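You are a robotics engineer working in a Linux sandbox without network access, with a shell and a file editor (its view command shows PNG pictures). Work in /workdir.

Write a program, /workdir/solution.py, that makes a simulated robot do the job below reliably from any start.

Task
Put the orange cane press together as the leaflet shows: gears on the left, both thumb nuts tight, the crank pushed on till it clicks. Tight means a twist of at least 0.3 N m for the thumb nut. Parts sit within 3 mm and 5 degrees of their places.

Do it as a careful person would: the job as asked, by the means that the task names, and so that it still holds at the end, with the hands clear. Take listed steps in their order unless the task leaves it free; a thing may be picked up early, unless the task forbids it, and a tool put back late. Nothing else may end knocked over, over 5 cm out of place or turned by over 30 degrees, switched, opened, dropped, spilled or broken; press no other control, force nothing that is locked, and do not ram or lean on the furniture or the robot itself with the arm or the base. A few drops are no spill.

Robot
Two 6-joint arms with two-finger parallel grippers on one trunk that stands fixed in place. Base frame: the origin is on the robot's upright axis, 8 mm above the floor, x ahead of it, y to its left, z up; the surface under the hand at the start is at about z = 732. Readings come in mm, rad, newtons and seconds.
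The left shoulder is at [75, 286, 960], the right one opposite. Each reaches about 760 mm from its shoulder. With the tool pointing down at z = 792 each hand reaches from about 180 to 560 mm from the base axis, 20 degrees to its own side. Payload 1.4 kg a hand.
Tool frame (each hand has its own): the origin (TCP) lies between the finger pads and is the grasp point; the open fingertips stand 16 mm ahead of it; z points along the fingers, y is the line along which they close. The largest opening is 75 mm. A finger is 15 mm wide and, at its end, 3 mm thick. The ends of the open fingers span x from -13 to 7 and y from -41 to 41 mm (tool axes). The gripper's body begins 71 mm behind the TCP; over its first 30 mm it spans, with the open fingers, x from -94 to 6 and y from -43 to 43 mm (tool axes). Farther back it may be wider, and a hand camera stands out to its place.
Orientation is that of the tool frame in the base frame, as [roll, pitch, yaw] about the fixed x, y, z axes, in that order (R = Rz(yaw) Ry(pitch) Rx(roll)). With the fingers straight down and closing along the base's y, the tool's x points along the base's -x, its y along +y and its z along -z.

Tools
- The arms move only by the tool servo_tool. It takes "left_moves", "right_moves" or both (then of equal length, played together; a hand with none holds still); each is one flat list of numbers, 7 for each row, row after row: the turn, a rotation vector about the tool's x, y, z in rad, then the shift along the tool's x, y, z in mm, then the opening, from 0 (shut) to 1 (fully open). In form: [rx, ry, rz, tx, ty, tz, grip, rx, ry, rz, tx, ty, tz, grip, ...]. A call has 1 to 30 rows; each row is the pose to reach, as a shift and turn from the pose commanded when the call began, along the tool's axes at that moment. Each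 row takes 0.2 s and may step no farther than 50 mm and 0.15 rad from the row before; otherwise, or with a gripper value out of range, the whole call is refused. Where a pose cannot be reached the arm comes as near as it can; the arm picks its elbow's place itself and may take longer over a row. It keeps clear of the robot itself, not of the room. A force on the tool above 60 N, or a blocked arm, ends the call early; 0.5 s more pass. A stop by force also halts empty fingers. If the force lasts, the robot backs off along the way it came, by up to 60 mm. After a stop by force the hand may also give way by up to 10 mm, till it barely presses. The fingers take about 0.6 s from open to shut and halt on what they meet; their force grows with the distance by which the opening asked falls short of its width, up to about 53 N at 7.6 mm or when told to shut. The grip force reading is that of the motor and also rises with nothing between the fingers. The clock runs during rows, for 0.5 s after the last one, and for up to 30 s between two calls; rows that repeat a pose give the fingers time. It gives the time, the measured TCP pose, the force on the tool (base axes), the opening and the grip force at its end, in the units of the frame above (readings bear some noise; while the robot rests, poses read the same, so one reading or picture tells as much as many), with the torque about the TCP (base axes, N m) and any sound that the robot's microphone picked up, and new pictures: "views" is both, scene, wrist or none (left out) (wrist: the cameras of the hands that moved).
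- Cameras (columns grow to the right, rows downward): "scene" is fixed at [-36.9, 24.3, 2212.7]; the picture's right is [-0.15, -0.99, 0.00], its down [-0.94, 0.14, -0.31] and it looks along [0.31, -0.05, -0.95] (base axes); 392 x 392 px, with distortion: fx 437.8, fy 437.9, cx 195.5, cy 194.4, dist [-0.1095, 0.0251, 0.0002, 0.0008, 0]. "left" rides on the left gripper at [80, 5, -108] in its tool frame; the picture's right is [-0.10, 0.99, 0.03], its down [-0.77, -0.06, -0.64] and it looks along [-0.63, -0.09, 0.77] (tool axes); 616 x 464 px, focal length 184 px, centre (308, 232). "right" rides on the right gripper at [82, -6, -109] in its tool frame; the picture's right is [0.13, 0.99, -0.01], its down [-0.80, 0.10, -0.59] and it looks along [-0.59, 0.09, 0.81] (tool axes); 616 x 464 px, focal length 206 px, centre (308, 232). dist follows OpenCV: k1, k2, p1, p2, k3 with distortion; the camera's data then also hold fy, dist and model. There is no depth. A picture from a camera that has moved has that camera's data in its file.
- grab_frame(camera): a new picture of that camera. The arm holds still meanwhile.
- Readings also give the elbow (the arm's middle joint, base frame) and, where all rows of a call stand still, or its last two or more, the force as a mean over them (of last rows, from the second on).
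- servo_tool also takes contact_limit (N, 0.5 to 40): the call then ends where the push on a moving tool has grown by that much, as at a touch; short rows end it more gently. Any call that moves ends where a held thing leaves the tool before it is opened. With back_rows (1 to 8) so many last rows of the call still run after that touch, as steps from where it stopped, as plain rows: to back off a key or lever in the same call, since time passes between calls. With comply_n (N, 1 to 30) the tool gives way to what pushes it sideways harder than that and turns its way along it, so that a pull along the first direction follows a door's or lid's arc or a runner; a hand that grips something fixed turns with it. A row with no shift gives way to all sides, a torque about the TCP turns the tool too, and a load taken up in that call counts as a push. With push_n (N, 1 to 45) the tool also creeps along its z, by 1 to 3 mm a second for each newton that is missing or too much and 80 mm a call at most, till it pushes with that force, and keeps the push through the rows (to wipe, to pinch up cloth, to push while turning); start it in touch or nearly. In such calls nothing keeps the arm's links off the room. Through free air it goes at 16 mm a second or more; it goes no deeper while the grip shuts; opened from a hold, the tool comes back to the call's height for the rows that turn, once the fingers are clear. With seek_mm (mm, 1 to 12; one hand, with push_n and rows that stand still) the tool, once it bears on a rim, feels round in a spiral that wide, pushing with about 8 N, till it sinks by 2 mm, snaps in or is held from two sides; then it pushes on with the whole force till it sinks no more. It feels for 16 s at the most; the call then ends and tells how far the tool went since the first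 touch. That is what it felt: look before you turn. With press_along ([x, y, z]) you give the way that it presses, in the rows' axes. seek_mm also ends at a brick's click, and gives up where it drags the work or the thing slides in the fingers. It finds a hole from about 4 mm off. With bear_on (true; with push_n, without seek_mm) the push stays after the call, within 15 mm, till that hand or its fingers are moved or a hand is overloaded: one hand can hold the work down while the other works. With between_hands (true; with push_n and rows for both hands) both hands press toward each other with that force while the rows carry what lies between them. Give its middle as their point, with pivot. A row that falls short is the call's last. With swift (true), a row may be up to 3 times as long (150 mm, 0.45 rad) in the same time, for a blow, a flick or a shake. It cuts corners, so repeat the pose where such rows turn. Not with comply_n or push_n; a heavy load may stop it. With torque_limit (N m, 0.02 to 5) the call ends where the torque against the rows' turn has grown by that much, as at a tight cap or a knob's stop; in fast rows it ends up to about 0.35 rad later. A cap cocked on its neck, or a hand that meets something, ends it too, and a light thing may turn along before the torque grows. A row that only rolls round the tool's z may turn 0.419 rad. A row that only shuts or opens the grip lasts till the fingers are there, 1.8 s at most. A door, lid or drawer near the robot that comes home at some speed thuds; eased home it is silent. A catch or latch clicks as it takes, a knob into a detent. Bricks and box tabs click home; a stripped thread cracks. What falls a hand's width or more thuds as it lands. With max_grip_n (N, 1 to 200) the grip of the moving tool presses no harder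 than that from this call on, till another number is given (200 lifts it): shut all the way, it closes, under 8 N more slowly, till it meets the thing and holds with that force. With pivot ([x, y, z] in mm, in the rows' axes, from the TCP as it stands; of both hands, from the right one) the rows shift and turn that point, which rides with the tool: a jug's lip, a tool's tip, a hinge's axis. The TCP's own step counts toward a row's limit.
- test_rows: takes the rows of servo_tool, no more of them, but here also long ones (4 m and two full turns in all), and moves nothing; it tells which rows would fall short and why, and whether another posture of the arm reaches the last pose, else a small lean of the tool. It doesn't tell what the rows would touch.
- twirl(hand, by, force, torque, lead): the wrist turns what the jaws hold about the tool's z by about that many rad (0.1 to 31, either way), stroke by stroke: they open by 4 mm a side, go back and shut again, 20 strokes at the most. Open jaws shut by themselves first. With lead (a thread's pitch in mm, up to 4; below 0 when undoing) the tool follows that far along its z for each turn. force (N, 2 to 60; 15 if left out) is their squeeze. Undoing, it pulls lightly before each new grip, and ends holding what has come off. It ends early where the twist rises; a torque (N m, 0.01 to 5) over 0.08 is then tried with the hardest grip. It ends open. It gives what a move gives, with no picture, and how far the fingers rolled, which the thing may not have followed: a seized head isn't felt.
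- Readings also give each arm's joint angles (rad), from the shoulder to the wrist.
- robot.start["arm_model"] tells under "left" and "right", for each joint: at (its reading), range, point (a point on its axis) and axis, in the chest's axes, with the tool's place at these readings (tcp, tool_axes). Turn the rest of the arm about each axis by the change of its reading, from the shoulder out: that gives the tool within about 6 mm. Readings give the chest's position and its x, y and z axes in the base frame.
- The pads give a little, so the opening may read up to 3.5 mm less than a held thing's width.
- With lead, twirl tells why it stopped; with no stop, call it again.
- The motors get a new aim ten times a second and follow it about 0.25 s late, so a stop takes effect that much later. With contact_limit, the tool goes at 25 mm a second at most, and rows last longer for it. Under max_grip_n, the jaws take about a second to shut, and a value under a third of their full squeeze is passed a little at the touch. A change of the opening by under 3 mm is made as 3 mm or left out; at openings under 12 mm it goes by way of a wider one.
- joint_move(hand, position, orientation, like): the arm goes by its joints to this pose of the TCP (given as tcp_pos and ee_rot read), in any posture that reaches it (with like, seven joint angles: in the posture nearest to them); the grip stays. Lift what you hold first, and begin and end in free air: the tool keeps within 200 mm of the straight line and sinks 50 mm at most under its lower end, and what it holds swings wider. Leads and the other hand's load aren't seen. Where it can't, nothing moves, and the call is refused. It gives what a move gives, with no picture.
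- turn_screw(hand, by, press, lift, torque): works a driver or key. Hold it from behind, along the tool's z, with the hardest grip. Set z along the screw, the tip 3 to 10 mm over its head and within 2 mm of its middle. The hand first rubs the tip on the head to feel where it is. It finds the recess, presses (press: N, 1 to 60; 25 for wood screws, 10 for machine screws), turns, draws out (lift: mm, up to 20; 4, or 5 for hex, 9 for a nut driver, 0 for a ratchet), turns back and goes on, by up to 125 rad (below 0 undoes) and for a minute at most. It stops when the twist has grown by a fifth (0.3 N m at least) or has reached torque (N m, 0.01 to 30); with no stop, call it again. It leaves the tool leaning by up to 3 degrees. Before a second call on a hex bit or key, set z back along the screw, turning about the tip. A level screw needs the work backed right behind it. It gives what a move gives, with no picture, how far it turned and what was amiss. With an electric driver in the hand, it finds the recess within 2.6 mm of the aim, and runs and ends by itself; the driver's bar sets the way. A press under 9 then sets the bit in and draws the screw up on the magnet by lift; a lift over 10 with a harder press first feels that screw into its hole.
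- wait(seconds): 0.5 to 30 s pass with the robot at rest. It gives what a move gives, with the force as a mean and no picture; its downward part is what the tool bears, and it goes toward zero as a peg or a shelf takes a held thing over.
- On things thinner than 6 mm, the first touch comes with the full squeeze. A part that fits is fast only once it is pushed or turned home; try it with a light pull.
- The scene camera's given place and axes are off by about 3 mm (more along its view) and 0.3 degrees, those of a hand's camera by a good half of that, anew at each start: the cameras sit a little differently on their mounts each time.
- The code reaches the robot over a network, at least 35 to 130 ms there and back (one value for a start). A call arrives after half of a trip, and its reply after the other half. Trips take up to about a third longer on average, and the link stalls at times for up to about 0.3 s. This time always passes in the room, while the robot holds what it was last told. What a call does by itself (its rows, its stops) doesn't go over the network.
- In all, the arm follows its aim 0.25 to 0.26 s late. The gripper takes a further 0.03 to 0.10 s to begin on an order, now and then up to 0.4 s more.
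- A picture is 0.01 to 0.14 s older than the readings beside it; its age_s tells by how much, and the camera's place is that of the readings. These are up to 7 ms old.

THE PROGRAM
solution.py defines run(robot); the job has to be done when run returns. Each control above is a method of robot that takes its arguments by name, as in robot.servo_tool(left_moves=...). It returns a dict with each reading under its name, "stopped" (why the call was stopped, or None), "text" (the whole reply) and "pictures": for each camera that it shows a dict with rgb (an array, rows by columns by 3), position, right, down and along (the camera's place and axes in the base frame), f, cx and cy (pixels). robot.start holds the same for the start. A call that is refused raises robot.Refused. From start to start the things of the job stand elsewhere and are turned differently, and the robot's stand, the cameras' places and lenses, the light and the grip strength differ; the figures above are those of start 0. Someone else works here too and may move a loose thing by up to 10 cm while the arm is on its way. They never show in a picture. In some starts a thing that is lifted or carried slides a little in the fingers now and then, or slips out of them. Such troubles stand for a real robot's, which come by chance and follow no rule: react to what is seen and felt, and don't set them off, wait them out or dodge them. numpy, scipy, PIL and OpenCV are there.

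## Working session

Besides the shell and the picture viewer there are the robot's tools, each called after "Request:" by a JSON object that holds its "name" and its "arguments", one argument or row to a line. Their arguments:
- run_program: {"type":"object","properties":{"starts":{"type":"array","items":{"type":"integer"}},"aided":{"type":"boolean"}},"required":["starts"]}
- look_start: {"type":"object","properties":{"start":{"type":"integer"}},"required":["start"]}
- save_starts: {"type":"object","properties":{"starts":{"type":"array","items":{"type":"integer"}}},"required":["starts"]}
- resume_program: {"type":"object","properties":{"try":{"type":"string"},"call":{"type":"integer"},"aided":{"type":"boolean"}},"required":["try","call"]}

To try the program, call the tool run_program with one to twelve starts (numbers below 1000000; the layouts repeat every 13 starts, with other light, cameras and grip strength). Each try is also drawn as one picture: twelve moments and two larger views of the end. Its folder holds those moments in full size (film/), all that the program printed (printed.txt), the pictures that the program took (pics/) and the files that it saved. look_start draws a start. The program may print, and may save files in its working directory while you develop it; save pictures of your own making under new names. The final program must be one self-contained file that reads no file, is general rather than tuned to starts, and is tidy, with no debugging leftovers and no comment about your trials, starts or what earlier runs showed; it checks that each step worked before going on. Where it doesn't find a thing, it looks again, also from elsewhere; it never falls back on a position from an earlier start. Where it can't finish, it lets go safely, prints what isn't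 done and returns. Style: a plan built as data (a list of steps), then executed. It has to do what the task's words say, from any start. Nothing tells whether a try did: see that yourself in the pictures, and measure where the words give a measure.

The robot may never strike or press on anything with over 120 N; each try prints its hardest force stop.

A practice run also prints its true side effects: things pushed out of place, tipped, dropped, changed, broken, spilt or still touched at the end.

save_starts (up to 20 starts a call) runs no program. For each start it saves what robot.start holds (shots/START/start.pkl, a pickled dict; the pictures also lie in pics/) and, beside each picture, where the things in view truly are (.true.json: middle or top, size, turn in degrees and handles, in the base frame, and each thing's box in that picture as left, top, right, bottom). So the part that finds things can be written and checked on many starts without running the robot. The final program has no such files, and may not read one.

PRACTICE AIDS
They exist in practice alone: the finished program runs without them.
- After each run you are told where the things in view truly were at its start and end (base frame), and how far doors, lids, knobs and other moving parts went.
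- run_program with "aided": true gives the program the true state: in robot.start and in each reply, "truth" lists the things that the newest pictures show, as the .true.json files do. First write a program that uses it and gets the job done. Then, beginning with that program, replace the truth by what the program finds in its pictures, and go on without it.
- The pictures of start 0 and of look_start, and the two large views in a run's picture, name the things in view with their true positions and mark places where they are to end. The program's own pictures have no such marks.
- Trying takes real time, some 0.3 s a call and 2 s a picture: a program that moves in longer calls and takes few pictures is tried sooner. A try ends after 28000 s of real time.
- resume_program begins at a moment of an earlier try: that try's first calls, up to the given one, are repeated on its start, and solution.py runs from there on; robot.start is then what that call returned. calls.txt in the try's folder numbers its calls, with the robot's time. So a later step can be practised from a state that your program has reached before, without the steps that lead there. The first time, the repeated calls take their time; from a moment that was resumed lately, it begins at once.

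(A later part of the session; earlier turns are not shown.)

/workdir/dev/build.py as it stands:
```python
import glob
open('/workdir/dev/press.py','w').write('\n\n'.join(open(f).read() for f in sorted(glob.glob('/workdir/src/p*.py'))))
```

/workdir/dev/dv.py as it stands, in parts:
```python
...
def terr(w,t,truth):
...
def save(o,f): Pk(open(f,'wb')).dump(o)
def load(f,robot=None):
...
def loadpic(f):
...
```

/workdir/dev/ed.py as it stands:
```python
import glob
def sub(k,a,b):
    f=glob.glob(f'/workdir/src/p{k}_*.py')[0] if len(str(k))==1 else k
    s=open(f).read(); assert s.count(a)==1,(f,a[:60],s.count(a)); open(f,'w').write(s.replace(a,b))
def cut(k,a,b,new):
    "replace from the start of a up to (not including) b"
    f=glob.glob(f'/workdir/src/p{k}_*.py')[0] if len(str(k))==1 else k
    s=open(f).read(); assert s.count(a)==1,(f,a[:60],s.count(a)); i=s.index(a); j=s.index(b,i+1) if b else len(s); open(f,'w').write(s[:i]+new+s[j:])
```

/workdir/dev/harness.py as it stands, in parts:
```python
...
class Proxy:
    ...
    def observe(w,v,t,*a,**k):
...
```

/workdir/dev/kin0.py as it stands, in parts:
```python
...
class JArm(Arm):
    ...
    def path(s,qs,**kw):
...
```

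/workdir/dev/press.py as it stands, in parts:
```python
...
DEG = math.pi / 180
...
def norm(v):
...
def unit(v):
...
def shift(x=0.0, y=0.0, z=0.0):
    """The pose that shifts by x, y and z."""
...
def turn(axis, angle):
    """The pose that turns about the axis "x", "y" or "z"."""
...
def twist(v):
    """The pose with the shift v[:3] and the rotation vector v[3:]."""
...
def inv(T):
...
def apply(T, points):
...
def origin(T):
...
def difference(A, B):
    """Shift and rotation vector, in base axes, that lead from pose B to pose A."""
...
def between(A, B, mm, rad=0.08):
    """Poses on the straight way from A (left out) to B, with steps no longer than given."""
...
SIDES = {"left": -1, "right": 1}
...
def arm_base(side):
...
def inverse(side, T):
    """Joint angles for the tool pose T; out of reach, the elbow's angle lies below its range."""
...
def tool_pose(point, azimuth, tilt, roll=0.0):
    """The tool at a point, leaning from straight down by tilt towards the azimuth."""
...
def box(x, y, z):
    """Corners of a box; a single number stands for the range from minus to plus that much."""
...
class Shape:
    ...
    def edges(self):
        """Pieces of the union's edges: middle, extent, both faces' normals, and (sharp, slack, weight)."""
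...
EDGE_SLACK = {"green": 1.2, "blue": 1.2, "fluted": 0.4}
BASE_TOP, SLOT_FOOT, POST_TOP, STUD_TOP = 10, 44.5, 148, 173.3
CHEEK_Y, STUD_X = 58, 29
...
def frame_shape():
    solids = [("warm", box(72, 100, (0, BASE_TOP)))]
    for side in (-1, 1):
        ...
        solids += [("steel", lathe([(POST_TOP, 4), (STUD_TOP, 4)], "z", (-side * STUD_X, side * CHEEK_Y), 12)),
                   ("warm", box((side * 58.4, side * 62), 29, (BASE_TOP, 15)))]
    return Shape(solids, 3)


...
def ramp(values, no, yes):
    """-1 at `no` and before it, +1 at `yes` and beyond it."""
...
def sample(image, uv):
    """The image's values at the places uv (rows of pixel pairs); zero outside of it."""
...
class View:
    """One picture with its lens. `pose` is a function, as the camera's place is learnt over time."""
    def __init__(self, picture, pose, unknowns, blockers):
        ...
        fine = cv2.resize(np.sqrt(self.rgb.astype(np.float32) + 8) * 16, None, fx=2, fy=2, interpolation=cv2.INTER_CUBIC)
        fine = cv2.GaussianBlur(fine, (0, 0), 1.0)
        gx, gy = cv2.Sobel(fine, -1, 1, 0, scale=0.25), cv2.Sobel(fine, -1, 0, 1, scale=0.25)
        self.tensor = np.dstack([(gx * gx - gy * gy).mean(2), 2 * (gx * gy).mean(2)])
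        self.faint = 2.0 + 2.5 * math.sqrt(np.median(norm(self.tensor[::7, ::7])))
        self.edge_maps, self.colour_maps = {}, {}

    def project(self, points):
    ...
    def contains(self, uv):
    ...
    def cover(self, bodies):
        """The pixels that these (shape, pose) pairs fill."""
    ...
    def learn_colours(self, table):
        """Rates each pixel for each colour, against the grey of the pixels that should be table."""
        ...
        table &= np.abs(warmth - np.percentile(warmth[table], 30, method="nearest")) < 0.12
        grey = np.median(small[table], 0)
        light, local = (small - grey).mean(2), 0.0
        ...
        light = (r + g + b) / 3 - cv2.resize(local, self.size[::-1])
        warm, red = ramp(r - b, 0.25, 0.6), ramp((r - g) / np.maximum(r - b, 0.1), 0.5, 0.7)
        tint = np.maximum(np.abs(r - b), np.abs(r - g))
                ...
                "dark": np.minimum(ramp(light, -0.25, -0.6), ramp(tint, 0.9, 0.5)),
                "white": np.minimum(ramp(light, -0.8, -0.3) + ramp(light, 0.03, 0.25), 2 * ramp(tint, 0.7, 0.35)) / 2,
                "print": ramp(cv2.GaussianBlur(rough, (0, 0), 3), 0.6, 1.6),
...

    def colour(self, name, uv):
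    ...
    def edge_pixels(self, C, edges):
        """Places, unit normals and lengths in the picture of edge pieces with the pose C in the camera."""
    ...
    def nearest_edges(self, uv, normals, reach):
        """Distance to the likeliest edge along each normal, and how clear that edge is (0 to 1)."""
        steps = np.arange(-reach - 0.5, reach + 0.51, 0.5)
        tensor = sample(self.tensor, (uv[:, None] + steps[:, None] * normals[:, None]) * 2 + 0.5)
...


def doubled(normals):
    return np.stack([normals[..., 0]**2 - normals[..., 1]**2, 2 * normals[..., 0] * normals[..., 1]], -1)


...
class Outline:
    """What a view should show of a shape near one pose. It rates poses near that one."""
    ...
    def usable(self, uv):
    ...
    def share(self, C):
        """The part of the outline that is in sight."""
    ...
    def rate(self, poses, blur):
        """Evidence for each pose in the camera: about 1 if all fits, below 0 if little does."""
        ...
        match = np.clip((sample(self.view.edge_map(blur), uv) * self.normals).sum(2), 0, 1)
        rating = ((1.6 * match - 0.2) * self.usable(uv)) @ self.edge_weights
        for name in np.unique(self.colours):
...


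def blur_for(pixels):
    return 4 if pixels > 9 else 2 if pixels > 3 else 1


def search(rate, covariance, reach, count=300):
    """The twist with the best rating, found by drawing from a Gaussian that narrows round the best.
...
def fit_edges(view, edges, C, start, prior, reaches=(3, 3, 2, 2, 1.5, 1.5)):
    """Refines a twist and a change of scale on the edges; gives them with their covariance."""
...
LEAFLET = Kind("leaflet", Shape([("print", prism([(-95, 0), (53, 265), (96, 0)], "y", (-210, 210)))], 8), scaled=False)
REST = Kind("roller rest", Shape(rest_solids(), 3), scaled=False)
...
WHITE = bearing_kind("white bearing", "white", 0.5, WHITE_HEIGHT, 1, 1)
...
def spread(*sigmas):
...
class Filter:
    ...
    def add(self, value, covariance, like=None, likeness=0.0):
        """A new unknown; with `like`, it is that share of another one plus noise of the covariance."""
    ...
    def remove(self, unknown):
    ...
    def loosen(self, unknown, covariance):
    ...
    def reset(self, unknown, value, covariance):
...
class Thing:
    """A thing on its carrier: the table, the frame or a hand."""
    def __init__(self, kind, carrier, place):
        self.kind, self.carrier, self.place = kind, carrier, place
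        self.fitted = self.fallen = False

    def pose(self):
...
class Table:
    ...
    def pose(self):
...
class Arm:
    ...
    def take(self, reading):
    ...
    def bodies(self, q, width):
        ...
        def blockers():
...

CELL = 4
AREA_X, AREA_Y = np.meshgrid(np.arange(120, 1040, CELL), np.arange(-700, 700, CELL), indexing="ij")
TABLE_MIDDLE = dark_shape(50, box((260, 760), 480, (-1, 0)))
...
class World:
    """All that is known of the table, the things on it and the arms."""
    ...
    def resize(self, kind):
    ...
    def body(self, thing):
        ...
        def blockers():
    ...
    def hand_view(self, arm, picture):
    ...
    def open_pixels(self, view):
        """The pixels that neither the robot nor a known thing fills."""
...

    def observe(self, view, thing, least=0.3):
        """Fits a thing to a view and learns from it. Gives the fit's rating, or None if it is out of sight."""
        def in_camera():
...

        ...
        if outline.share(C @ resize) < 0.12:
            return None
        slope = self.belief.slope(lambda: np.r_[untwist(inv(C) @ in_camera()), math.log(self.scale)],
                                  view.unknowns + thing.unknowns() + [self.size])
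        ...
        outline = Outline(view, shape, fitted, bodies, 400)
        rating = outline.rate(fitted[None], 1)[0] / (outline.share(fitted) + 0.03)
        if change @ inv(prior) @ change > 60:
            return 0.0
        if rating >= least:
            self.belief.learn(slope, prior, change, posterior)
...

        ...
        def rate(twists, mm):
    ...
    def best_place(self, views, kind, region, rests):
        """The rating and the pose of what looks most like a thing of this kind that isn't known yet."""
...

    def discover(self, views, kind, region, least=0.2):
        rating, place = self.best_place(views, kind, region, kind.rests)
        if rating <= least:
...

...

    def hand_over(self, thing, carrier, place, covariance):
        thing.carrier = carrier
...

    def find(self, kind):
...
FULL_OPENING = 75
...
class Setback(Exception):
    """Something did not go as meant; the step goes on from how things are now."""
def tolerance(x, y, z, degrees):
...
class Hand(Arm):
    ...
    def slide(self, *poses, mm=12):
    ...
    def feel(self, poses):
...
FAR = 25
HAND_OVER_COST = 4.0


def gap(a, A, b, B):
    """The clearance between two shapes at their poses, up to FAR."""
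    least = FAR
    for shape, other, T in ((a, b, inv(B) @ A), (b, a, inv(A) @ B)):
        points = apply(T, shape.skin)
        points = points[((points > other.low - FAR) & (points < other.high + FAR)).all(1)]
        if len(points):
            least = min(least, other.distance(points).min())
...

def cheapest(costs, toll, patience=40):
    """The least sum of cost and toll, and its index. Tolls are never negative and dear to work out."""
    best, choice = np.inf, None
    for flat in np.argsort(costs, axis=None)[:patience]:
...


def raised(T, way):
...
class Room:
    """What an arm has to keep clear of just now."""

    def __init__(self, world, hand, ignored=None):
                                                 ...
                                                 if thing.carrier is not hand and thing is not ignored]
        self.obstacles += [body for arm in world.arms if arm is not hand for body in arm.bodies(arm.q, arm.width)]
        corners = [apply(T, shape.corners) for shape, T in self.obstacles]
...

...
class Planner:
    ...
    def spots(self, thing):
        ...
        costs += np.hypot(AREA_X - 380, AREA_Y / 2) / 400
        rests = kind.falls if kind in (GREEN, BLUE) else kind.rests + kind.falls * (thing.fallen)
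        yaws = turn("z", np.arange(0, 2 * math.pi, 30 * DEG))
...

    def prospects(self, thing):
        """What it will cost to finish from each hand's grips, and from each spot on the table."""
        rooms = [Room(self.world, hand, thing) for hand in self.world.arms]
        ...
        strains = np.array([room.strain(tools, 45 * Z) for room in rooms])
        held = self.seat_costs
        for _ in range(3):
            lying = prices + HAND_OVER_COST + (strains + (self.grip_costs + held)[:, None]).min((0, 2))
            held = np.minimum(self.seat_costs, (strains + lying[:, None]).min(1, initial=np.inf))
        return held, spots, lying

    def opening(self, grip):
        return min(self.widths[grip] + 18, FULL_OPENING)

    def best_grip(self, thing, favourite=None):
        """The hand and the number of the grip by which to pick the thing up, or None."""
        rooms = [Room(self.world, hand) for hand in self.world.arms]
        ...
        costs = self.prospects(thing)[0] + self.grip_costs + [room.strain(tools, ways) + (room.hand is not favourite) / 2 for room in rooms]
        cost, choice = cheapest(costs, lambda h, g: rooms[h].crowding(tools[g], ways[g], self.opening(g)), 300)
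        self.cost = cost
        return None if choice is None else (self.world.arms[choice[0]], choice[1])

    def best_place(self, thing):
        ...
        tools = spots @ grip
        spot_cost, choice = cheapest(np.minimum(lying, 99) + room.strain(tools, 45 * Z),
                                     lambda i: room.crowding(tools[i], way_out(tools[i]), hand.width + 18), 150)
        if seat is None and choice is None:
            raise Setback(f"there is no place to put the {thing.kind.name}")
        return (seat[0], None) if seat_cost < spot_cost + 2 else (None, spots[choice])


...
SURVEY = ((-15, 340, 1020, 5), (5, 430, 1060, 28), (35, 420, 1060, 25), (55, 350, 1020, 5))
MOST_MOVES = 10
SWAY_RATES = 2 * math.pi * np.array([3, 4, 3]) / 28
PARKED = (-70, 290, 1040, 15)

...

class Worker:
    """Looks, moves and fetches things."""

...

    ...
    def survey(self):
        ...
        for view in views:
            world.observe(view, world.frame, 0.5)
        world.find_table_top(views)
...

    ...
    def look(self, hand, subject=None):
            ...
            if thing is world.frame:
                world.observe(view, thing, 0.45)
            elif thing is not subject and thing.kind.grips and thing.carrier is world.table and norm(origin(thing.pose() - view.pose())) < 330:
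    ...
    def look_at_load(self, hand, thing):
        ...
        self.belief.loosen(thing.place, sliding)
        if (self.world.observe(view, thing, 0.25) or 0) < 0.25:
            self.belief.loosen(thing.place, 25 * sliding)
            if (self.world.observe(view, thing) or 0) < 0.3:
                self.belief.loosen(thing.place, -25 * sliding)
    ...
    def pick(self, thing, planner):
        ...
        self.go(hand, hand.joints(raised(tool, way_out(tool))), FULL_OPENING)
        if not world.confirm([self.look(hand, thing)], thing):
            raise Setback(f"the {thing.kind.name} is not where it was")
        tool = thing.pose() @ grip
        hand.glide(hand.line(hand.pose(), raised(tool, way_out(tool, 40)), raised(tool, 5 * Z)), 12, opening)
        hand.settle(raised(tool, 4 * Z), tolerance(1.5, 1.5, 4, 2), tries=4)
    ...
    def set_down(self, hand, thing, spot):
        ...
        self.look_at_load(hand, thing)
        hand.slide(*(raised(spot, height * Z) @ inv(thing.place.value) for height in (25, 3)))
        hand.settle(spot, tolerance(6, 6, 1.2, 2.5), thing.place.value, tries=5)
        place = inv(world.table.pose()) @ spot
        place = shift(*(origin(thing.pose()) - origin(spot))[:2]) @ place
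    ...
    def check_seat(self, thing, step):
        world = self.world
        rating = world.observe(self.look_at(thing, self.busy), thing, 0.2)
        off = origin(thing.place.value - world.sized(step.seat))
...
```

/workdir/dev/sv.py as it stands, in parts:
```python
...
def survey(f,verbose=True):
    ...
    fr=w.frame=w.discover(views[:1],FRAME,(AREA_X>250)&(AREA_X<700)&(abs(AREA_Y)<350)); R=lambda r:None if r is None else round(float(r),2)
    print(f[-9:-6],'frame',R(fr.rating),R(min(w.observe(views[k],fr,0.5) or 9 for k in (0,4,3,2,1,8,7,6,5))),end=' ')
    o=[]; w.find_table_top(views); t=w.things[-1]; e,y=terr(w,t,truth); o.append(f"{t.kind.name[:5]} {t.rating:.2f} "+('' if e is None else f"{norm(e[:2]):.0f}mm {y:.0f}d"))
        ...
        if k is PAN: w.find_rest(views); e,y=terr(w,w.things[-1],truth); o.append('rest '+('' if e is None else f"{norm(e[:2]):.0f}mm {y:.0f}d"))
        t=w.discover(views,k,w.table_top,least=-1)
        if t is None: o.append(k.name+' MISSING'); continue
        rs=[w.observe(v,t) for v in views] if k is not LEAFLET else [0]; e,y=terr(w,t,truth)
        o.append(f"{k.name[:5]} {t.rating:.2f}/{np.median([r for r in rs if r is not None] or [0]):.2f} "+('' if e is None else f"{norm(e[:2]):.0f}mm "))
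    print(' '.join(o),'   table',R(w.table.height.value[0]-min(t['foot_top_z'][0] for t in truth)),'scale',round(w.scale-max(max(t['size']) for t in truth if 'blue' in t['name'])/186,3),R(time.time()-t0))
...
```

View /workdir/pics/m.png

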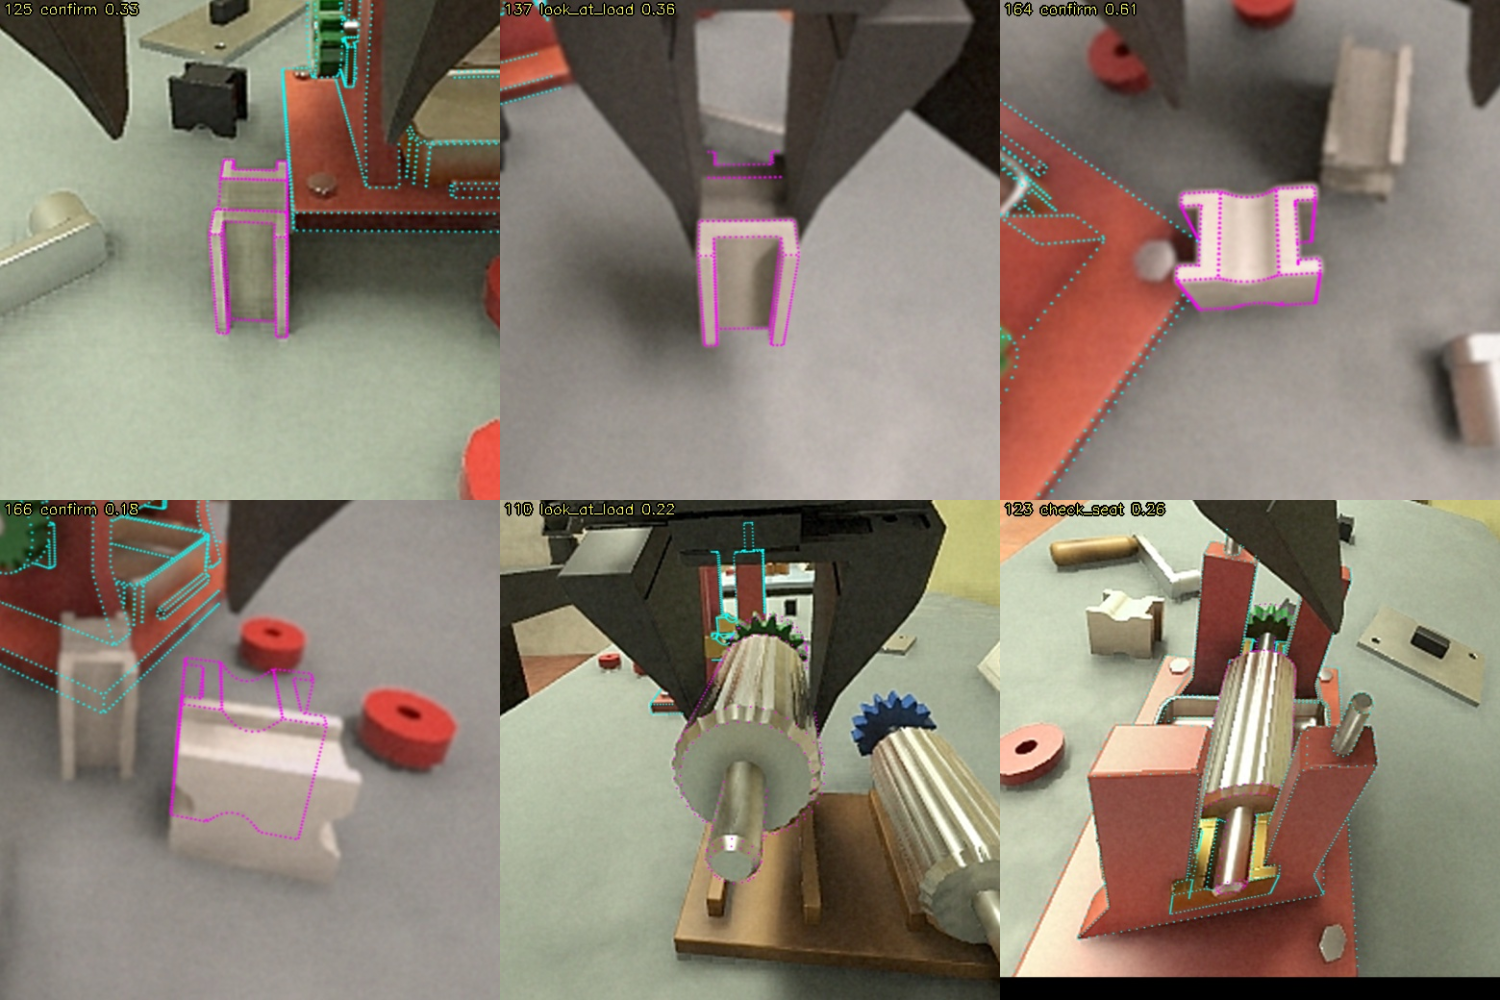

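```bash
cd /workdir/dev && cat > mkobs.py <<'E'
from sv import *
import press
OB=[]
oc=World.coloured
def coloured(w,v):
    v.tm=v.cover([(TABLE_MIDDLE, w.table.pose())]) & w.open_pixels(v); return oc(w,v)
World.coloured=coloured
for n in (130,131,132,133,134,135,136,137,138,139,140,142):
    f=f'../runs/014_start{n}/S.pkl'; w,views=survey(f,False); D=pickle.load(open(f,'rb')); truth=list(D['start']['truth'])+[t for l in D['L'][:9] for t in l['truth'] or []]
    for v,l in zip(views,D['L']):
        items=[]
        for t in w.things:
            e,y=terr(w,t,truth)
            if t.kind.grips and (e is None or norm(e[:2])>22) or t.kind in(LEAFLET,REST): continue
            C=inv(v.pose())@w.body(t); B=[(b,inv(v.pose())@T,m) for b,T,m in w.blockers(v,t)]
            if Outline(v,t.kind.shape,C,B).share(C)>0.4: items.append((t.kind,C,B))
        OB.append((n,l['pic'],v.tm,items))
save(OB,'obs014.pkl')
E
time python3 mkobs.py | cut -c1-60,250-420
```

```text
130 frame 0.74 0.75 leafl 0.75 15mm -1d thumb 1.22/0.97 8mm  brass 0.77/0.40 7mm  brass 0.71/0.33 8mm  white 0.57/0.33 8mm  white 0.37/0.07 8mm     table -5.89 scale 0.002 14.46
131 frame 0.64 0.7 leafl 0.69 7mm -0d thumb 0.97/0.82 4mm  t8/0.64 3mm  brass 0.82/0.49 5mm  white 0.63/0.37 3mm  white 0.62/0.32 3mm     table -4.27 scale 0.003 15.76
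132 frame 0.63 0.55 leafl 0.85  thumb 1.25/0.83 4mm  thumb 12mm  brass 0.79/0.46 5mm  white 0.47/0.21 2mm  white 0.34/0.03 4mm     table -5.91 scale 0.005 14.97
133 frame 0.79 0.73 leafl 0.62 21mm -2d thumb 1.13/0.87 9mm  brass 0.79/0.55 17mm  brass 0.73/0.38 23mm  white 0.28/0.05 23mm  white 0.09/-0.10 662mm     table 3.54 scale -0.011 14.96
134 frame 0.73 0.82 leafl 0.81 4mm -1d thumb 1.02/0.67 3mm  78/0.43 1mm  brass 0.58/0.36 3mm  white 0.59/0.45 3mm  white 0.47/0.15 2mm     table 2.88 scale -0.006 13.77
135 frame 0.88 0.89 leafl 0.89 3mm -0d thumb 1.19/0.91 4mm  1/0.48 5mm  brass 0.63/0.25 5mm  white 0.22/0.05 15mm  white 0.21/-0.07 5mm     table -3.35 scale -0.007 13.88
136 frame 0.77 0.69 leafl 0.85  thumb 1.12/0.69 7mm  thumb 13mm  brass 0.54/0.40 6mm  white 0.61/0.36 6mm  white 0.50/0.30 5mm     table -6.31 scale -0.0 15.71
137 frame 0.55 0.66 leafl 0.59 3mm 0d thumb 1.34/0.94 6mm  t6/0.65 5mm  brass 0.88/0.44 6mm  white 0.61/0.37 5mm  white 0.41/0.07 6mm     table 2.56 scale -0.007 14.04
138 frame 0.78 0.68 leafl 0.78 12mm 1d thumb 1.23/0.91 4mm  68/0.32 11mm  brass 0.64/0.37 13mm  white 0.48/0.29 8mm  white 0.31/0.01 11mm     table -2.47 scale 0.001 13.49
139 frame 0.47 0.75 leafl 0.81 14mm -1d thumb 1.21/0.89 11mmrass 1.01/0.65 11mm  brass 0.87/0.51 11mm  white 0.41/0.17 9mm  white 0.29/-0.04 7mm     table 1.62 scale -0.007 15.46
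140 frame 0.74 0.82 leafl 0.74 5mm -1d thumb 1.06/0.86 5mm  96/0.65 5mm  brass 0.71/0.28 4mm  white 0.68/0.42 6mm  white 0.55/0.29 7mm     table -1.2 scale -0.006 15.21
142 frame 0.54 0.76 leafl 0.72 14mm -0d thumb 1.23/0.99 6mm s 0.90/0.57 7mm  brass 0.83/0.32 9mm  white 0.42/0.25 8mm  white 0.35/0.07 5mm     table 2.94 scale -0.006 14.01
real	3m3.074s
user	3m28.240s
sys	0m1.119s
```

```bash
cd /workdir/dev && cat > t5.py <<'E'
from dv import *
OB=load('obs014.pkl'); S={}; ims=[]
for n,pic,tm,items in OB:
    v=View(pic,None,None,None)
    level = np.log(cv2.GaussianBlur(v.rgb.astype(np.float32), (0, 0), 0.8) + 10)
    for k,C,B in items:
        if k is WHITE and v.distortion is None:
            o=Outline(v,k.shape,C,B); uv=v.project(apply(C,k.shape.centre+(o.points-k.shape.centre)*.8)); c=uv.mean(0); R=norm(uv-c).max()
            ring=c+(2.2*R+3)*np.c_[np.cos(np.arange(40)),np.sin(np.arange(40))]; ring=ring[sample(tm,ring[None])[0]>0]
            if len(ring)<5: continue
            g=np.median(sample(level,ring[None])[0],0); x=sample(level,uv[v.contains(uv)][None])[0]-g
            S.setdefault(n,[]).append(np.c_[x[:,0]-x[:,2],x[:,0]-x[:,1],x.mean(1)])
for n,x in S.items(): x=np.vstack(x); print(n,np.percentile(x,[10,50,90],axis=0).T.ravel())
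E
python3 t5.py
```

```text
130 [-0.05  0.06  0.2  -0.01  0.02  0.08 -0.45  0.02  0.3 ]
131 [-0.05  0.08  0.19 -0.09  0.03  0.09 -0.41  0.15  0.41]
132 [ 0.01  0.11  0.14  0.02  0.05  0.06 -0.23 -0.02  0.25]
134 [-0.06  0.04  0.14 -0.08  0.01  0.07 -0.28  0.19  0.47]
135 [-0.05  0.05  0.19  0.    0.02  0.05 -0.56 -0.05  0.28]
136 [ 0.03  0.11  0.16  0.02  0.06  0.08 -0.21  0.17  0.38]
137 [ 0.02  0.12  0.21  0.    0.06  0.09 -0.28  0.06  0.34]
138 [-0.91  0.09  0.13 -0.82  0.04  0.1  -0.67 -0.05  0.41]
139 [-0.    0.12  0.16  0.02  0.06  0.07 -0.48 -0.    0.3 ]
140 [ 0.06  0.12  0.24  0.03  0.09  0.14 -0.35  0.11  0.54]
142 [-0.3   0.07  0.19 -0.14  0.03  0.09 -0.37 -0.02  0.4 ]
```

```bash
cd /workdir/dev && cat > mkobs2.py <<'E'
from dv import *
OB=[]
oc=World.coloured
def coloured(w,v):
    v.tm=v.cover([(TABLE_MIDDLE, w.table.pose())]) & w.open_pixels(v); return oc(w,v)
World.coloured=coloured
d='../runs/019_start130'; L,_=pickle.load(open(d+'/L.pkl','rb'))
for s in sorted(int(os.path.basename(f)[1:-4]) for f in glob.glob(d+'/s*.pkl')):
    if s>152: break
    W,_,_=load(f'{d}/s{s}.pkl'); w=W.world
    for n,name,k,o in L[s:s+4]:
        for h in W.hands: h.take(o)
        if name!='grab_frame': continue
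        p=loadpic(f'{d}/raw/{n}.png'); v=w.hand_view(W.hands[k['camera']=='right'],p); items=[]
        for t in w.things:
            if t.kind in (LEAFLET,REST) or norm(origin(t.pose()-v.pose()))>300: continue
            r=w.observe(v,t,0.1)
            C=inv(v.pose())@w.body(t); B=[(b,inv(v.pose())@T,m) for b,T,m in w.blockers(v,t)]
            if r is not None and Outline(v,t.kind.shape,C,B).share(C)>0.3: items.append((t.kind,C,B))
        OB.append((n,p,v.tm,items))
save(OB,'obs019.pkl'); print(len(OB),sum(len(o[3]) for o in OB))
E
python3 mkobs2.py
cat > t6.py <<'E'
from dv import *
rng=np.random.default_rng(0); out=[]
for f,lim in (('obs019.pkl',300),('obs014.pkl',400)):
  for n,pic,tm,items in load(f):
    items=[i for i in items if norm(origin(i[1]))<lim]
    if not items: continue
    v=View(pic,None,None,None); v.learn_colours(tm); res=[]
    for k,C,B in items:
        res.append((k,C,B,1)); sh=k.shape
        for rep in range(2):
            a=rng.uniform(0,6.3); C2=C@shift(*rng.uniform(10,28)*np.array([math.cos(a),math.sin(a),0]))@turn('z',rng.normal()*.5)
            o=Outline(v,sh,C2,B,250)
            if o.share(C2)<.25: continue
            pr=spread(3,3,1,.02,.02,.08,.002)
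            r=search(lambda x,mm:o.rate(C2@twist(x),blur_for(mm*o.pixels_per_mm)),pr[:6,:6],sh.radius,100)
            e=Outline(v,sh,C2@twist(r),B,900).edges
            if len(e)<12: continue
            ch,_=fit_edges(v,e,C2,np.r_[r,0],pr); C3=C2@twist(ch[:6])
            if norm(v.project(apply(C3,[sh.centre]))-v.project(apply(C,[sh.centre])))[0]>4: res.append((k,C3,B,0))
    out.append((f,n,pic,tm,res))
save(out,'posneg.pkl')
E
time python3 t6.py
```

```text
Traceback (most recent call last):
  File "/workdir/dev/mkobs2.py", line 12, in <module>
    for h in W.hands: h.take(o)
                      ~~~~~~^^^
  File "/workdir/dev/press.py", line 829, in take
    T = shift(*reading[self.side + "_tcp_pos"])
               ~~~~~~~^^^^^^^^^^^^^^^^^^^^^^^^
KeyError: 'left_tcp_pos'
Traceback (most recent call last):
  File "/workdir/dev/t6.py", line 4, in <module>
    for n,pic,tm,items in load(f):
                          ~~~~^^^
  File "/workdir/dev/dv.py", line 35, in load
    u=pickle.Unpickler(open(f,'rb')); K={k.name:k for k in vars(press).values() if isinstance(k,Kind)}; K['robot']=robot
                       ~~~~^^^^^^^^
FileNotFoundError: [Errno 2] No such file or directory: 'obs019.pkl'

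real	0m0.347s
user	0m0.526s
sys	0m0.024s
```

```bash
cd /workdir/dev && cat > t7.py <<'E'
from dv import *
def new(v,o,C,a,b,sig):
    uv,normals,_=v.edge_pixels(C,o.edges)
    slack=o.edges[:,4,1]*v.focal[0]/apply(C,o.edges[:,0])[:,2]
    steps=np.arange(-3,3.01,.5); across=uv[:,None]+steps[:,None]*normals[:,None]; along=(normals[:,::-1]*(1,-1))[:,None]
    prof=np.mean([sample(v.fine,(across+k*along)*2+.5) for k in (-2.4,-1.2,0,1.2,2.4)],0)
    s=((prof[:,2:]-prof[:,:-2])**2).mean(2); t=sample(v.tensor,across[:,1:-1]*2+.5); al=np.maximum((unit(t)*doubled(normals)[:,None]).sum(2),0)
    at=s[:,1:-1]; pk=(at>=s[:,:-2])&(at>s[:,2:]); f=a+b*(v.faint-2)/2.5
    m=(pk*al[:,1:-1]**2*at/(at+f*f)*np.exp(-steps[2:-2]**2/(2*(sig**2+slack[:,None]**2)))).max(1)
    return (m*o.usable(uv[None])[0])@o.edge_weights/(o.share(C)+.03)
R={}; N=[]
for f,n,pic,tm,res in load('posneg.pkl'):
    v=View(pic,None,None,None); v.learn_colours(tm); N.append((v.faint-2)/2.5)
    v.fine=cv2.GaussianBlur(cv2.resize(np.sqrt(v.rgb.astype(np.float32) + 8) * 16, None, fx=2, fy=2, interpolation=cv2.INTER_CUBIC),(0,0),1)
    for k,C,B,y in res:
        o=Outline(v,k.shape,C,B,400)
        if o.share(C)<.12: continue
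        R.setdefault((f[3:6],k.name[:5]),[]).append([y,o.rate(C[None],1)[0]/(o.share(C)+.03),new(v,o,C,.6,1,.9),new(v,o,C,.3,.7,.9),new(v,o,C,1,1.3,.7)])
print('noise',np.percentile(N,[0,50,100]))
for k,x in sorted(R.items()):
    x=np.array(x); p,q=x[x[:,0]==1,1:],x[x[:,0]==0,1:]
    print(k,len(p),len(q),' | '.join('%.2f %.2f / %.2f %.2f'%(*np.percentile(p[:,i],[5,50]),*np.percentile(q[:,i],[50,95])) for i in range(p.shape[1])) if len(q) else '')
E
python3 t7.py
```

```text
Traceback (most recent call last):
  File "/workdir/dev/t7.py", line 12, in <module>
    for f,n,pic,tm,res in load('posneg.pkl'):
                          ~~~~^^^^^^^^^^^^^^
  File "/workdir/dev/dv.py", line 35, in load
    u=pickle.Unpickler(open(f,'rb')); K={k.name:k for k in vars(press).values() if isinstance(k,Kind)}; K['robot']=robot
                       ~~~~^^^^^^^^
FileNotFoundError: [Errno 2] No such file or directory: 'posneg.pkl'
```

```bash
cd /workdir/dev && sed -i "s/for h in W.hands: h.take(o)/for h in W.hands*(name!='grab_frame'): h.take(o)/" mkobs2.py && python3 mkobs2.py && python3 t6.py && python3 t7.py
```

```text
30 85
noise [0.53 1.24 1.83]
('014', 'black') 4 6 0.69 0.83 / 0.06 0.47 | 0.67 0.68 / 0.19 0.38 | 0.67 0.68 / 0.21 0.40 | 0.61 0.63 / 0.15 0.33
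('014', 'blue ') 4 7 0.24 0.65 / 0.19 0.36 | 0.31 0.50 / 0.28 0.43 | 0.32 0.52 / 0.29 0.44 | 0.25 0.44 / 0.24 0.38
('014', 'brass') 7 10 -0.05 0.50 / -0.12 0.45 | 0.53 0.63 / 0.21 0.47 | 0.54 0.63 / 0.22 0.47 | 0.48 0.61 / 0.18 0.42
('014', 'crank') 8 9 0.41 0.70 / 0.24 0.63 | 0.63 0.67 / 0.34 0.50 | 0.64 0.67 / 0.37 0.52 | 0.58 0.60 / 0.31 0.46
('014', 'frame') 1 1 0.87 0.87 / 0.39 0.39 | 0.64 0.64 / 0.20 0.20 | 0.65 0.65 / 0.22 0.22 | 0.57 0.57 / 0.15 0.15
('014', 'green') 10 16 0.47 0.70 / 0.09 0.51 | 0.45 0.59 / 0.23 0.35 | 0.46 0.60 / 0.24 0.36 | 0.40 0.54 / 0.18 0.30
('014', 'juice') 5 9 0.38 0.56 / 0.14 0.46 | 0.58 0.62 / 0.25 0.57 | 0.60 0.63 / 0.27 0.59 | 0.51 0.54 / 0.20 0.52
('014', 'thumb') 8 6 1.05 1.18 / -0.32 -0.18 | 0.59 0.76 / 0.06 0.15 | 0.59 0.77 / 0.08 0.17 | 0.47 0.69 / 0.04 0.12
('014', 'top p') 2 2 0.93 0.97 / -0.51 -0.46 | 0.82 0.82 / 0.04 0.05 | 0.83 0.83 / 0.07 0.07 | 0.77 0.77 / 0.02 0.03
('014', 'white') 6 8 0.34 0.50 / 0.15 0.18 | 0.50 0.53 / 0.18 0.26 | 0.52 0.56 / 0.19 0.29 | 0.43 0.46 / 0.15 0.21
('019', 'black') 5 5 0.91 0.96 / 0.13 0.39 | 0.63 0.74 / 0.31 0.39 | 0.64 0.75 / 0.35 0.42 | 0.56 0.70 / 0.26 0.34
('019', 'blue ') 6 12 0.39 0.56 / -0.15 0.17 | 0.63 0.64 / 0.17 0.34 | 0.64 0.65 / 0.19 0.37 | 0.59 0.60 / 0.13 0.30
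('019', 'brass') 17 25 0.52 0.80 / 0.04 0.43 | 0.62 0.72 / 0.29 0.46 | 0.62 0.72 / 0.31 0.47 | 0.57 0.68 / 0.25 0.43
('019', 'crank') 6 6 0.41 0.63 / 0.24 0.45 | 0.48 0.61 / 0.36 0.51 | 0.50 0.62 / 0.39 0.52 | 0.42 0.55 / 0.31 0.46
('019', 'frame') 8 12 0.67 0.74 / -0.05 0.45 | 0.64 0.72 / 0.23 0.35 | 0.65 0.73 / 0.25 0.38 | 0.57 0.67 / 0.19 0.31
('019', 'green') 14 23 0.24 0.53 / -0.09 0.31 | 0.43 0.55 / 0.22 0.35 | 0.44 0.56 / 0.24 0.38 | 0.40 0.52 / 0.18 0.30
('019', 'juice') 6 12 0.34 0.60 / 0.11 0.27 | 0.57 0.64 / 0.29 0.39 | 0.58 0.65 / 0.31 0.41 | 0.50 0.57 / 0.23 0.33
('019', 'thumb') 8 8 0.76 0.83 / -0.02 0.12 | 0.58 0.64 / 0.13 0.33 | 0.59 0.65 / 0.16 0.35 | 0.49 0.56 / 0.09 0.29
('019', 'white') 15 24 -0.03 0.31 / -0.02 0.26 | 0.42 0.66 / 0.23 0.51 | 0.42 0.68 / 0.26 0.53 | 0.35 0.61 / 0.19 0.46
```

```bash
cd /workdir/dev && cat > e1.py <<'E'
from ed import *
sub(2,'= 10, 44.5, 148, 173.3','= 12, 46.5, 150, 175.3')
sub(2,'box(72, 100, (0, BASE_TOP))','box(72, 100, (1, BASE_TOP))')
sub(2,'29, (BASE_TOP, 15))','29, (BASE_TOP, 17))')
sub(3,'''        fine = cv2.GaussianBlur(fine, (0, 0), 1.0)
''','''        self.fine = fine = cv2.GaussianBlur(fine, (0, 0), 1.0)
''')
sub(3,'''        self.faint = 2.0 + 2.5 * math.sqrt(np.median(norm(self.tensor[::7, ::7])))
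''','''        self.grain = math.sqrt(np.median(norm(self.tensor[::7, ::7])))
        self.faint = 2.0 + 2.5 * self.grain
''')
cut(3,'        steps = np.arange(-reach - 0.5','\n\ndef doubled','''        steps = np.arange(-reach - 1, reach + 1.01, 0.5)
        across = (uv[:, None] + steps[:, None] * normals[:, None]) * 2 + 0.5
        profile = np.mean([sample(self.fine, across + normals[:, None, ::-1] * (k, -k)) for k in np.linspace(-4.8, 4.8, 5)], 0)
        parallel = np.maximum((unit(sample(self.tensor, across[:, 1:-1])) * doubled(normals)[:, None]).sum(2), 0)
        strength = norm(profile[:, 2:] - profile[:, :-2]) / math.sqrt(3)
        before, at, after, steps = strength[:, :-2], strength[:, 1:-1], strength[:, 2:], steps[2:-2]
        clear = ((at >= before) & (at > after)) * parallel[:, 1:-1]**2 * at**2 / (at**2 + (0.6 + self.grain)**2)
        best = np.arange(len(uv)), (clear * at**0.3 * np.exp(-(steps / reach)**2)).argmax(1)
        before, at, after, clear = before[best], at[best], after[best], clear[best]
        return steps[best[1]] + 0.25 * (clear > 0) * (before - after) / np.minimum(before - 2 * at + after, -1e-6), clear
''')
cut(3,'        grey = np.median(small[table], 0)','        warm, red =','''        local = np.median(small[table], 0)
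        for limit, reach in ((0.5, 14), (0.2, 7)):
            weight = (table & (np.abs((small - local).mean(2)) < limit)).astype(np.float32)
            total, share = (cv2.GaussianBlur(a, (0, 0), reach) for a in (weight[..., None] * small, weight))
            local = (total + 0.01 * local) / (share[..., None] + 0.01)
        r, g, b = np.moveaxis(level - cv2.resize(local, self.size[::-1]), 2, 0)
        light = (r + g + b) / 3
''')
sub(3,'''np.minimum(ramp(light, -0.8, -0.3) + ramp(light, 0.03, 0.25), 2 * ramp(tint, 0.7, 0.35)) / 2,''','''np.min([ramp(light, -0.9, -0.45), ramp(tint, 0.7, 0.35),
                                 np.maximum(ramp(light, -0.1, 0.25), ramp(r - b, -0.04, 0.09))], 0),''')
sub(3,'''

def blur_for''','''
    def verdict(self, C):
        """The part of the outline that lies right on edges, less a share for wrong colours."""
        view = self.view
        uv, normals, _ = view.edge_pixels(C, self.edges)
        offsets, clear = view.nearest_edges(uv, normals, 1.5)
        slack = self.edges[:, 4, 1] * self.pixels_per_mm
        met = (clear * np.exp(-offsets**2 / (1.6 + 2 * slack**2)) * self.usable(uv[None])[0]) @ self.edge_weights
        return (met + 0.3 * min(self.rate_colours(C[None], 0)[0], 0)) / (self.share(C) + 0.03)


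def blur_for''')
cut(3,'        rating = ((1.6 * match','\n    def verdict','''        return ((1.6 * match - 0.2) * self.usable(uv)) @ self.edge_weights + 0.5 * self.rate_colours(poses, 0.3)

    def rate_colours(self, poses, par):
        rating = np.zeros(len(poses))
        for name in np.unique(self.colours):
            uv = self.view.project(apply(poses, self.points[self.colours == name]))
            rating += ((self.view.colour(name, uv) - par) * self.usable(uv)) @ self.point_weights[self.colours == name]
        return rating
''')
sub(6,'CELL = 4\n','UNSEEN, LIKELY, SURE = -1.0, 0.36, 0.55\nCELL = 4\n')
sub(6,'''least=0.3):
        """Fits a thing to a view and learns from it. Gives the fit's rating, or None if it is out of sight."""''','''least=LIKELY):
        """Fits a thing to a view and gives the fit's rating. Learns from the fit if it is at least that good."""''')
sub(6,'''< 0.12:
            return None''','''< 0.12:
            return UNSEEN''')
sub(6,'''< 12:
            return None''','''< 12:
            return UNSEEN''')
sub(6,'''        rating = outline.rate(fitted[None], 1)[0] / (outline.share(fitted) + 0.03)
        if change @ inv(prior) @ change > 60:
            return 0.0
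''','''        if change @ inv(prior) @ change > 60 or not outline.share(fitted):
            return 0.0
        rating = outline.verdict(fitted)
''')
cut(6,'    def discover(','    def hand_over','''    def discover(self, views, kind, region, rests=None):
        rating, place = self.best_place(views, kind, region, rests or kind.rests)
        if rating <= 0.2:
            return None
        thing = Thing(kind, self.table, self.belief.add(place, self.lying(place)))
        thing.rating = rating
        self.things.append(thing)
        return thing

    def confirm(self, view, thing):
        """Looks for a thing at its place and, if in doubt, around it. Gives the rating of the better find."""
        belief, kind, old = self.belief, thing.kind, thing.place.value
        belief.loosen(thing.place, self.lying(old, 3, 0.08))
        stayed = self.observe(view, thing, SURE)
        if stayed >= SURE:
            return stayed
        self.things.remove(thing)
        near = np.hypot(AREA_X - old[0, 3], AREA_Y - old[1, 3]) < 130
        places = [self.best_place([view], kind, near, [rest])[1] for rest in kind.rests + kind.falls]
        self.things.append(thing)

        def tried(place, least=np.inf):
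            belief.reset(thing.place, place, self.lying(place))
            return self.observe(view, thing, least)

        ratings, places = zip((stayed + 0.06, old), *[(tried(place), place) for place in places if place is not None])
        return tried(places[np.argmax(ratings)], LIKELY)

    def forget(self, thing):
        self.things.remove(thing)
        self.belief.remove(thing.place)

''')
sub(5,'self.fitted = self.fallen = False','self.fitted = False')
sub(8,'kind.rests + kind.falls * (thing.fallen)','kind.rests')
cut(8,'        held = self.seat_costs\n','    def opening','''        held = self.seat_costs
        for _ in range(3):
            lying = (prices + HAND_OVER_COST)[:, None] + strains + (self.grip_costs + held)[:, None]
            held = np.minimum(self.seat_costs, (strains + lying.min((0, 2))[:, None]).min(1, initial=np.inf))
        return held, spots, lying

    def cheapest_pick(self, costs, pose, rooms, patience):
        tools = pose @ self.grips
        return cheapest(costs, lambda h, g: rooms[h].crowding(tools[g], way_out(tools[g]), self.opening(g)), patience)

''')
sub(8,'and from each spot on the table."""','and from each spot on the table by each of them."""')
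sub(8,'''        cost, choice = cheapest(costs, lambda h, g: rooms[h].crowding(tools[g], ways[g], self.opening(g)), 300)
''','''        cost, choice = self.cheapest_pick(costs, thing.pose(), rooms, 300)
''')
cut(8,'        spot_cost, choice = cheapest(np.minimum(lying','        if seat is None and','''        rooms, hoped = [Room(self.world, arm, thing) for arm in self.world.arms], np.minimum(lying.min((0, 2)), 99)

        def toll(i):
            crowding = room.crowding(tools[i], way_out(tools[i]), hand.width + 18)
            return crowding if np.isinf(crowding) else crowding + min(self.cheapest_pick(lying[:, i], spots[i], rooms, 12)[0], 99) - hoped[i]

        spot_cost, choice = cheapest(hoped + room.strain(tools, 45 * Z), toll, 150, seat_cost - 2)
''')
sub(8,'if seat_cost < spot_cost + 2 else','if choice is None else')
sub(8,'spot_cost, choice = cheapest(hoped','_, choice = cheapest(hoped')
sub(8,'''patience=40):
    """The least sum of cost and toll, and its index. Tolls are never negative and dear to work out."""
    best, choice = np.inf, None''','''patience=40, best=np.inf):
    """The least sum of cost and toll below `best`, and its index. Tolls are never negative and dear to work out."""
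    choice = None''')
sub(8,'''    """What an arm has to keep clear of just now."""''','''    """What an arm has to keep clear of while the other one is parked."""''')
sub(8,'arm.bodies(arm.q, arm.width)]','arm.bodies(stance(arm.side, *PARKED), FULL_OPENING)]')
cut(9,'PARKED = (','class Worker','\n\n')
sub(8,'HAND_OVER_COST = 4.0\n','''HAND_OVER_COST = 4.0
PARKED = (-70, 290, 1040, 15)


def stance(side, inwards, radius, height, tilt):
    """Joint angles for a tool place that is given round the arm's own base, in degrees and mm."""
    azimuth = SIDES[side] * inwards * DEG
    x, y, _ = arm_base(side) + radius * turn("z", azimuth)[:3, 0]
    return inverse(side, tool_pose((x, y, height), azimuth, tilt * DEG))
''')
sub(9,'world.observe(view, world.frame, 0.5)','world.observe(view, world.frame)')
sub(9,'world.observe(view, thing, 0.45)','world.observe(view, thing, 0.42)')
sub(9,'if (self.world.observe(view, thing, 0.25) or 0) < 0.25:','if self.world.observe(view, thing, 0.48) < 0.48:')
sub(9,'if (self.world.observe(view, thing) or 0) < 0.3:','if self.world.observe(view, thing) < LIKELY:')
sub(9,'''        if not world.confirm([self.look(hand, thing)], thing):
            raise Setback(f"the {thing.kind.name} is not where it was")
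        tool = thing.pose() @ grip
''','''        if world.confirm(self.look(hand, thing), thing) < LIKELY:
            world.forget(thing)
            raise Setback(f"the {thing.kind.name} is gone")
        if np.abs(difference(thing.pose() @ grip, tool) / tolerance(15, 15, 15, 14)).max() > 1:
            raise Setback(f"the {thing.kind.name} is not where it was")
        tool = thing.pose() @ grip
''')
cut(9,'        hand.slide(*(raised(spot, height','        place = inv(world.table','''        hand.feel(between(hand.pose(), raised(spot, 10 * Z) @ inv(thing.place.value), 4))
        if hand.settle(raised(spot, 7 * Z), tolerance(4, 4, 4, 1.5), thing.place.value, tries=3) > 2.5:
            world.table_top[np.hypot(AREA_X - spot[0, 3], AREA_Y - spot[1, 3]) < 30] = 0
            hand.slide(raised(hand.pose(), 30 * Z))
            raise Setback("something lies in the way")
        hand.feel(between(hand.pose(), spot @ inv(thing.place.value), 2))
''')
sub(9,'thing, 0.2)','thing)')
sub(9,'MOST_MOVES = 10','MOST_MOVES = 16')
E
python3 e1.py && python3 build.py && sed -i 's/t=w.discover(views,k,w.table_top,least=-1)/t=w.discover(views,k,w.table_top)/; s/w.observe(views\[k\],fr,0.5) or 9/abs(w.observe(views[k],fr))/; s/if r is not None\]/if r>-1]/' sv.py && (python3 sv.py 130 132 133 135 139 142 > a.txt & python3 sv.py 131 134 136 137 138 140 > b.txt; wait; cat a.txt b.txt | sed -E 's/leafl.*(green)/\1/; s/black.*(crank)/\1/')
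```

```text
130 frame 0.7 0.6 green 0.72/0.53 14mm  blue  0.70/0.44 15mm  rest 16mm -1d juice 0.56/0.57 15mm  crank 0.93/0.65 6mm  brass 0.79/0.59 7mm  brass 0.73/0.51 9mm  white 0.84/0.56 8mm  white 0.58/0.47 8mm     table -6.74 scale 0.002 17.14
132 frame 0.63 0.54 green 0.84/0.49 4mm  blue  0.72/0.51 4mm  rest 4mm 1d juice 0.71/0.62 4mm  crank 1.08/0.60 3mm  brass 0.99/0.51 2mm  brass 0.79/0.50 5mm  white 0.78/0.44 2mm  white 0.65/0.35 2mm     table -7.61 scale 0.003 16.55
133 frame 0.74 0.57 green 0.79/0.51 12mm  blue  0.79/0.50 14mm  rest 11mm -2d juice 0.68/0.54 12mm  crank 0.80/0.64 14mm  brass 0.80/0.61 18mm  brass 0.74/0.45 24mm  white 0.67/0.45 24mm  white 0.30/0.33 22mm     table 2.8 scale -0.012 16.62
135 frame 0.86 0.6 green 0.86/0.51 2mm  blue  0.80/0.52 3mm  rest 2mm 0d juice 0.69/0.67 4mm  crank 1.01/0.65 1mm  brass 0.73/0.53 4mm  brass 0.63/0.60 4mm  white 0.70/0.42 3mm  white 0.36/0.29 4mm     table -3.57 scale -0.008 15.88
139 frame 0.49 0.56 green 0.70/0.49 10mm  blue  0.74/0.58 11mm  rest 12mm -1d juice 0.68/0.66 8mm  crank 0.92/0.67 11mm  brass 1.00/0.66 10mm  brass 0.87/0.63 11mm  white 0.68/0.50 8mm  white 0.56/0.50 5mm     table 2.35 scale -0.008 17.66
142 frame 0.55 0.47 green 0.79/0.53 11mm  blue  0.81/0.46 10mm  rest 11mm -1d juice 0.71/0.56 11mm  crank 1.05/0.69 6mm  brass 0.92/0.52 7mm  brass 0.82/0.57 9mm  white 0.73/0.48 9mm  white 0.61/0.35 4mm     table 3.49 scale -0.007 16.26
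131 frame 0.67 0.61 green 0.76/0.52 6mm  blue  0.71/0.34 12mm  rest 7mm -0d juice 0.60/0.53 8mm  crank 1.04/0.66 3mm  brass 0.99/0.68 4mm  brass 0.82/0.60 6mm  white 0.89/0.55 3mm  white 0.82/0.53 4mm     table -5.89 scale 0.004 18.47
134 frame 0.74 0.59 green 0.80/0.46 5mm  blue  0.73/0.43 11mm  rest 3mm -0d juice 0.55/0.47 3mm  crank 1.06/0.67 3mm  brass 0.79/0.47 1mm  brass 0.58/0.55 3mm  white 0.84/0.49 3mm  white 0.63/0.40 1mm     table 1.16 scale -0.007 15.71
136 frame 0.75 0.65 green 0.77/0.55 3mm  blue  0.74/0.48 3mm  rest 4mm 1d juice 0.62/0.57 3mm  crank 0.76/0.55 1mm  brass 0.94/0.59 2mm  brass 0.53/0.56 5mm  white 0.85/0.49 5mm  white 0.73/0.51 4mm     table -7.7 scale -0.0 18.32
137 frame 0.59 0.51 green 0.75/0.51 3mm  blue  0.82/0.53 3mm  rest 3mm -0d juice 0.71/0.57 5mm  crank 0.88/0.66 5mm  brass 0.97/0.58 4mm  brass 0.87/0.57 5mm  white 0.86/0.60 4mm  white 0.73/0.31 5mm     table -0.55 scale -0.006 16.2
138 frame 0.73 0.58 green 0.82/0.53 6mm  blue  0.75/0.47 9mm  rest 7mm 3d juice 0.61/0.56 9mm  crank 0.85/0.64 3mm  brass 0.68/0.43 11mm  brass 0.67/0.49 14mm  white 0.68/0.49 7mm  white 0.60/0.39 11mm     table -4.55 scale 0.001 16.26
140 frame 0.66 0.58 green 0.71/0.40 6mm  blue  0.67/0.38 3mm  rest 7mm 0d juice 0.69/0.56 4mm  crank 0.80/0.56 8mm  brass 0.95/0.64 5mm  brass 0.71/0.41 5mm  white 0.93/0.56 7mm  white 0.82/0.47 8mm     table -0.91 scale -0.008 16.32
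```

Request:
{"name": "run_program", "arguments": {
  "starts": [130]
}}

```text
start 130: the program ran to its end; ended at 955 s after 447 calls; force stops 0; side effects: none; picture: runs/020_start130/film.png
truly, at the start (base frame, mm): juice pan middle [321.0, -429.0, 743.0], turned 139.0 degrees; brass bearing middle [380.0, 180.0, 742.0], turned 132.0 degrees; brass bearing middle [427.0, 296.0, 742.0], turned -20.0 degrees; white bearing middle [366.0, 324.0, 754.0], turned -145.0 degrees; white bearing middle [362.0, -39.0, 754.0], turned 85.0 degrees; black bearing middle [561.0, 227.0, 748.0], turned 172.0 degrees; black bearing middle [480.0, -15.0, 748.0], turned 160.0 degrees; green gear roller middle [488.0, -415.0, 764.0], turned -178.0 degrees; blue gear roller middle [561.0, -434.0, 764.0], turned 180.0 degrees; top plate middle [637.0, -23.0, 746.0], turned 148.0 degrees; thumb nut middle [347.0, -131.0, 740.0], turned -89.0 degrees; thumb nut middle [291.0, -102.0, 740.0], turned 36.0 degrees; press crank middle [333.0, 48.0, 743.0], turned 126.0 degrees
truly, at the end (base frame, mm): juice pan middle [457.0, -154.0, 755.0], turned -92.0 degrees; black bearing middle [458.0, -98.0, 858.0], turned 88.0 degrees; green gear roller middle [457.0, -145.0, 797.0], turned -2.0 degrees; blue gear roller middle [457.0, -158.0, 841.0], turned 178.0 degrees; top plate middle [457.0, -155.0, 890.0], turned 88.0 degrees; thumb nut middle [347.0, -131.0, 740.0], turned -89.0 degrees; thumb nut middle [291.0, -102.0, 740.0], turned 36.0 degrees; press crank middle [333.0, 48.0, 743.0], turned 126.0 degrees; roller rest middle [523.0, -424.0, 741.0], turned -95.0 degrees; press leaflet middle [768.0, -393.0, 865.0], turned -105.0 degrees
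```

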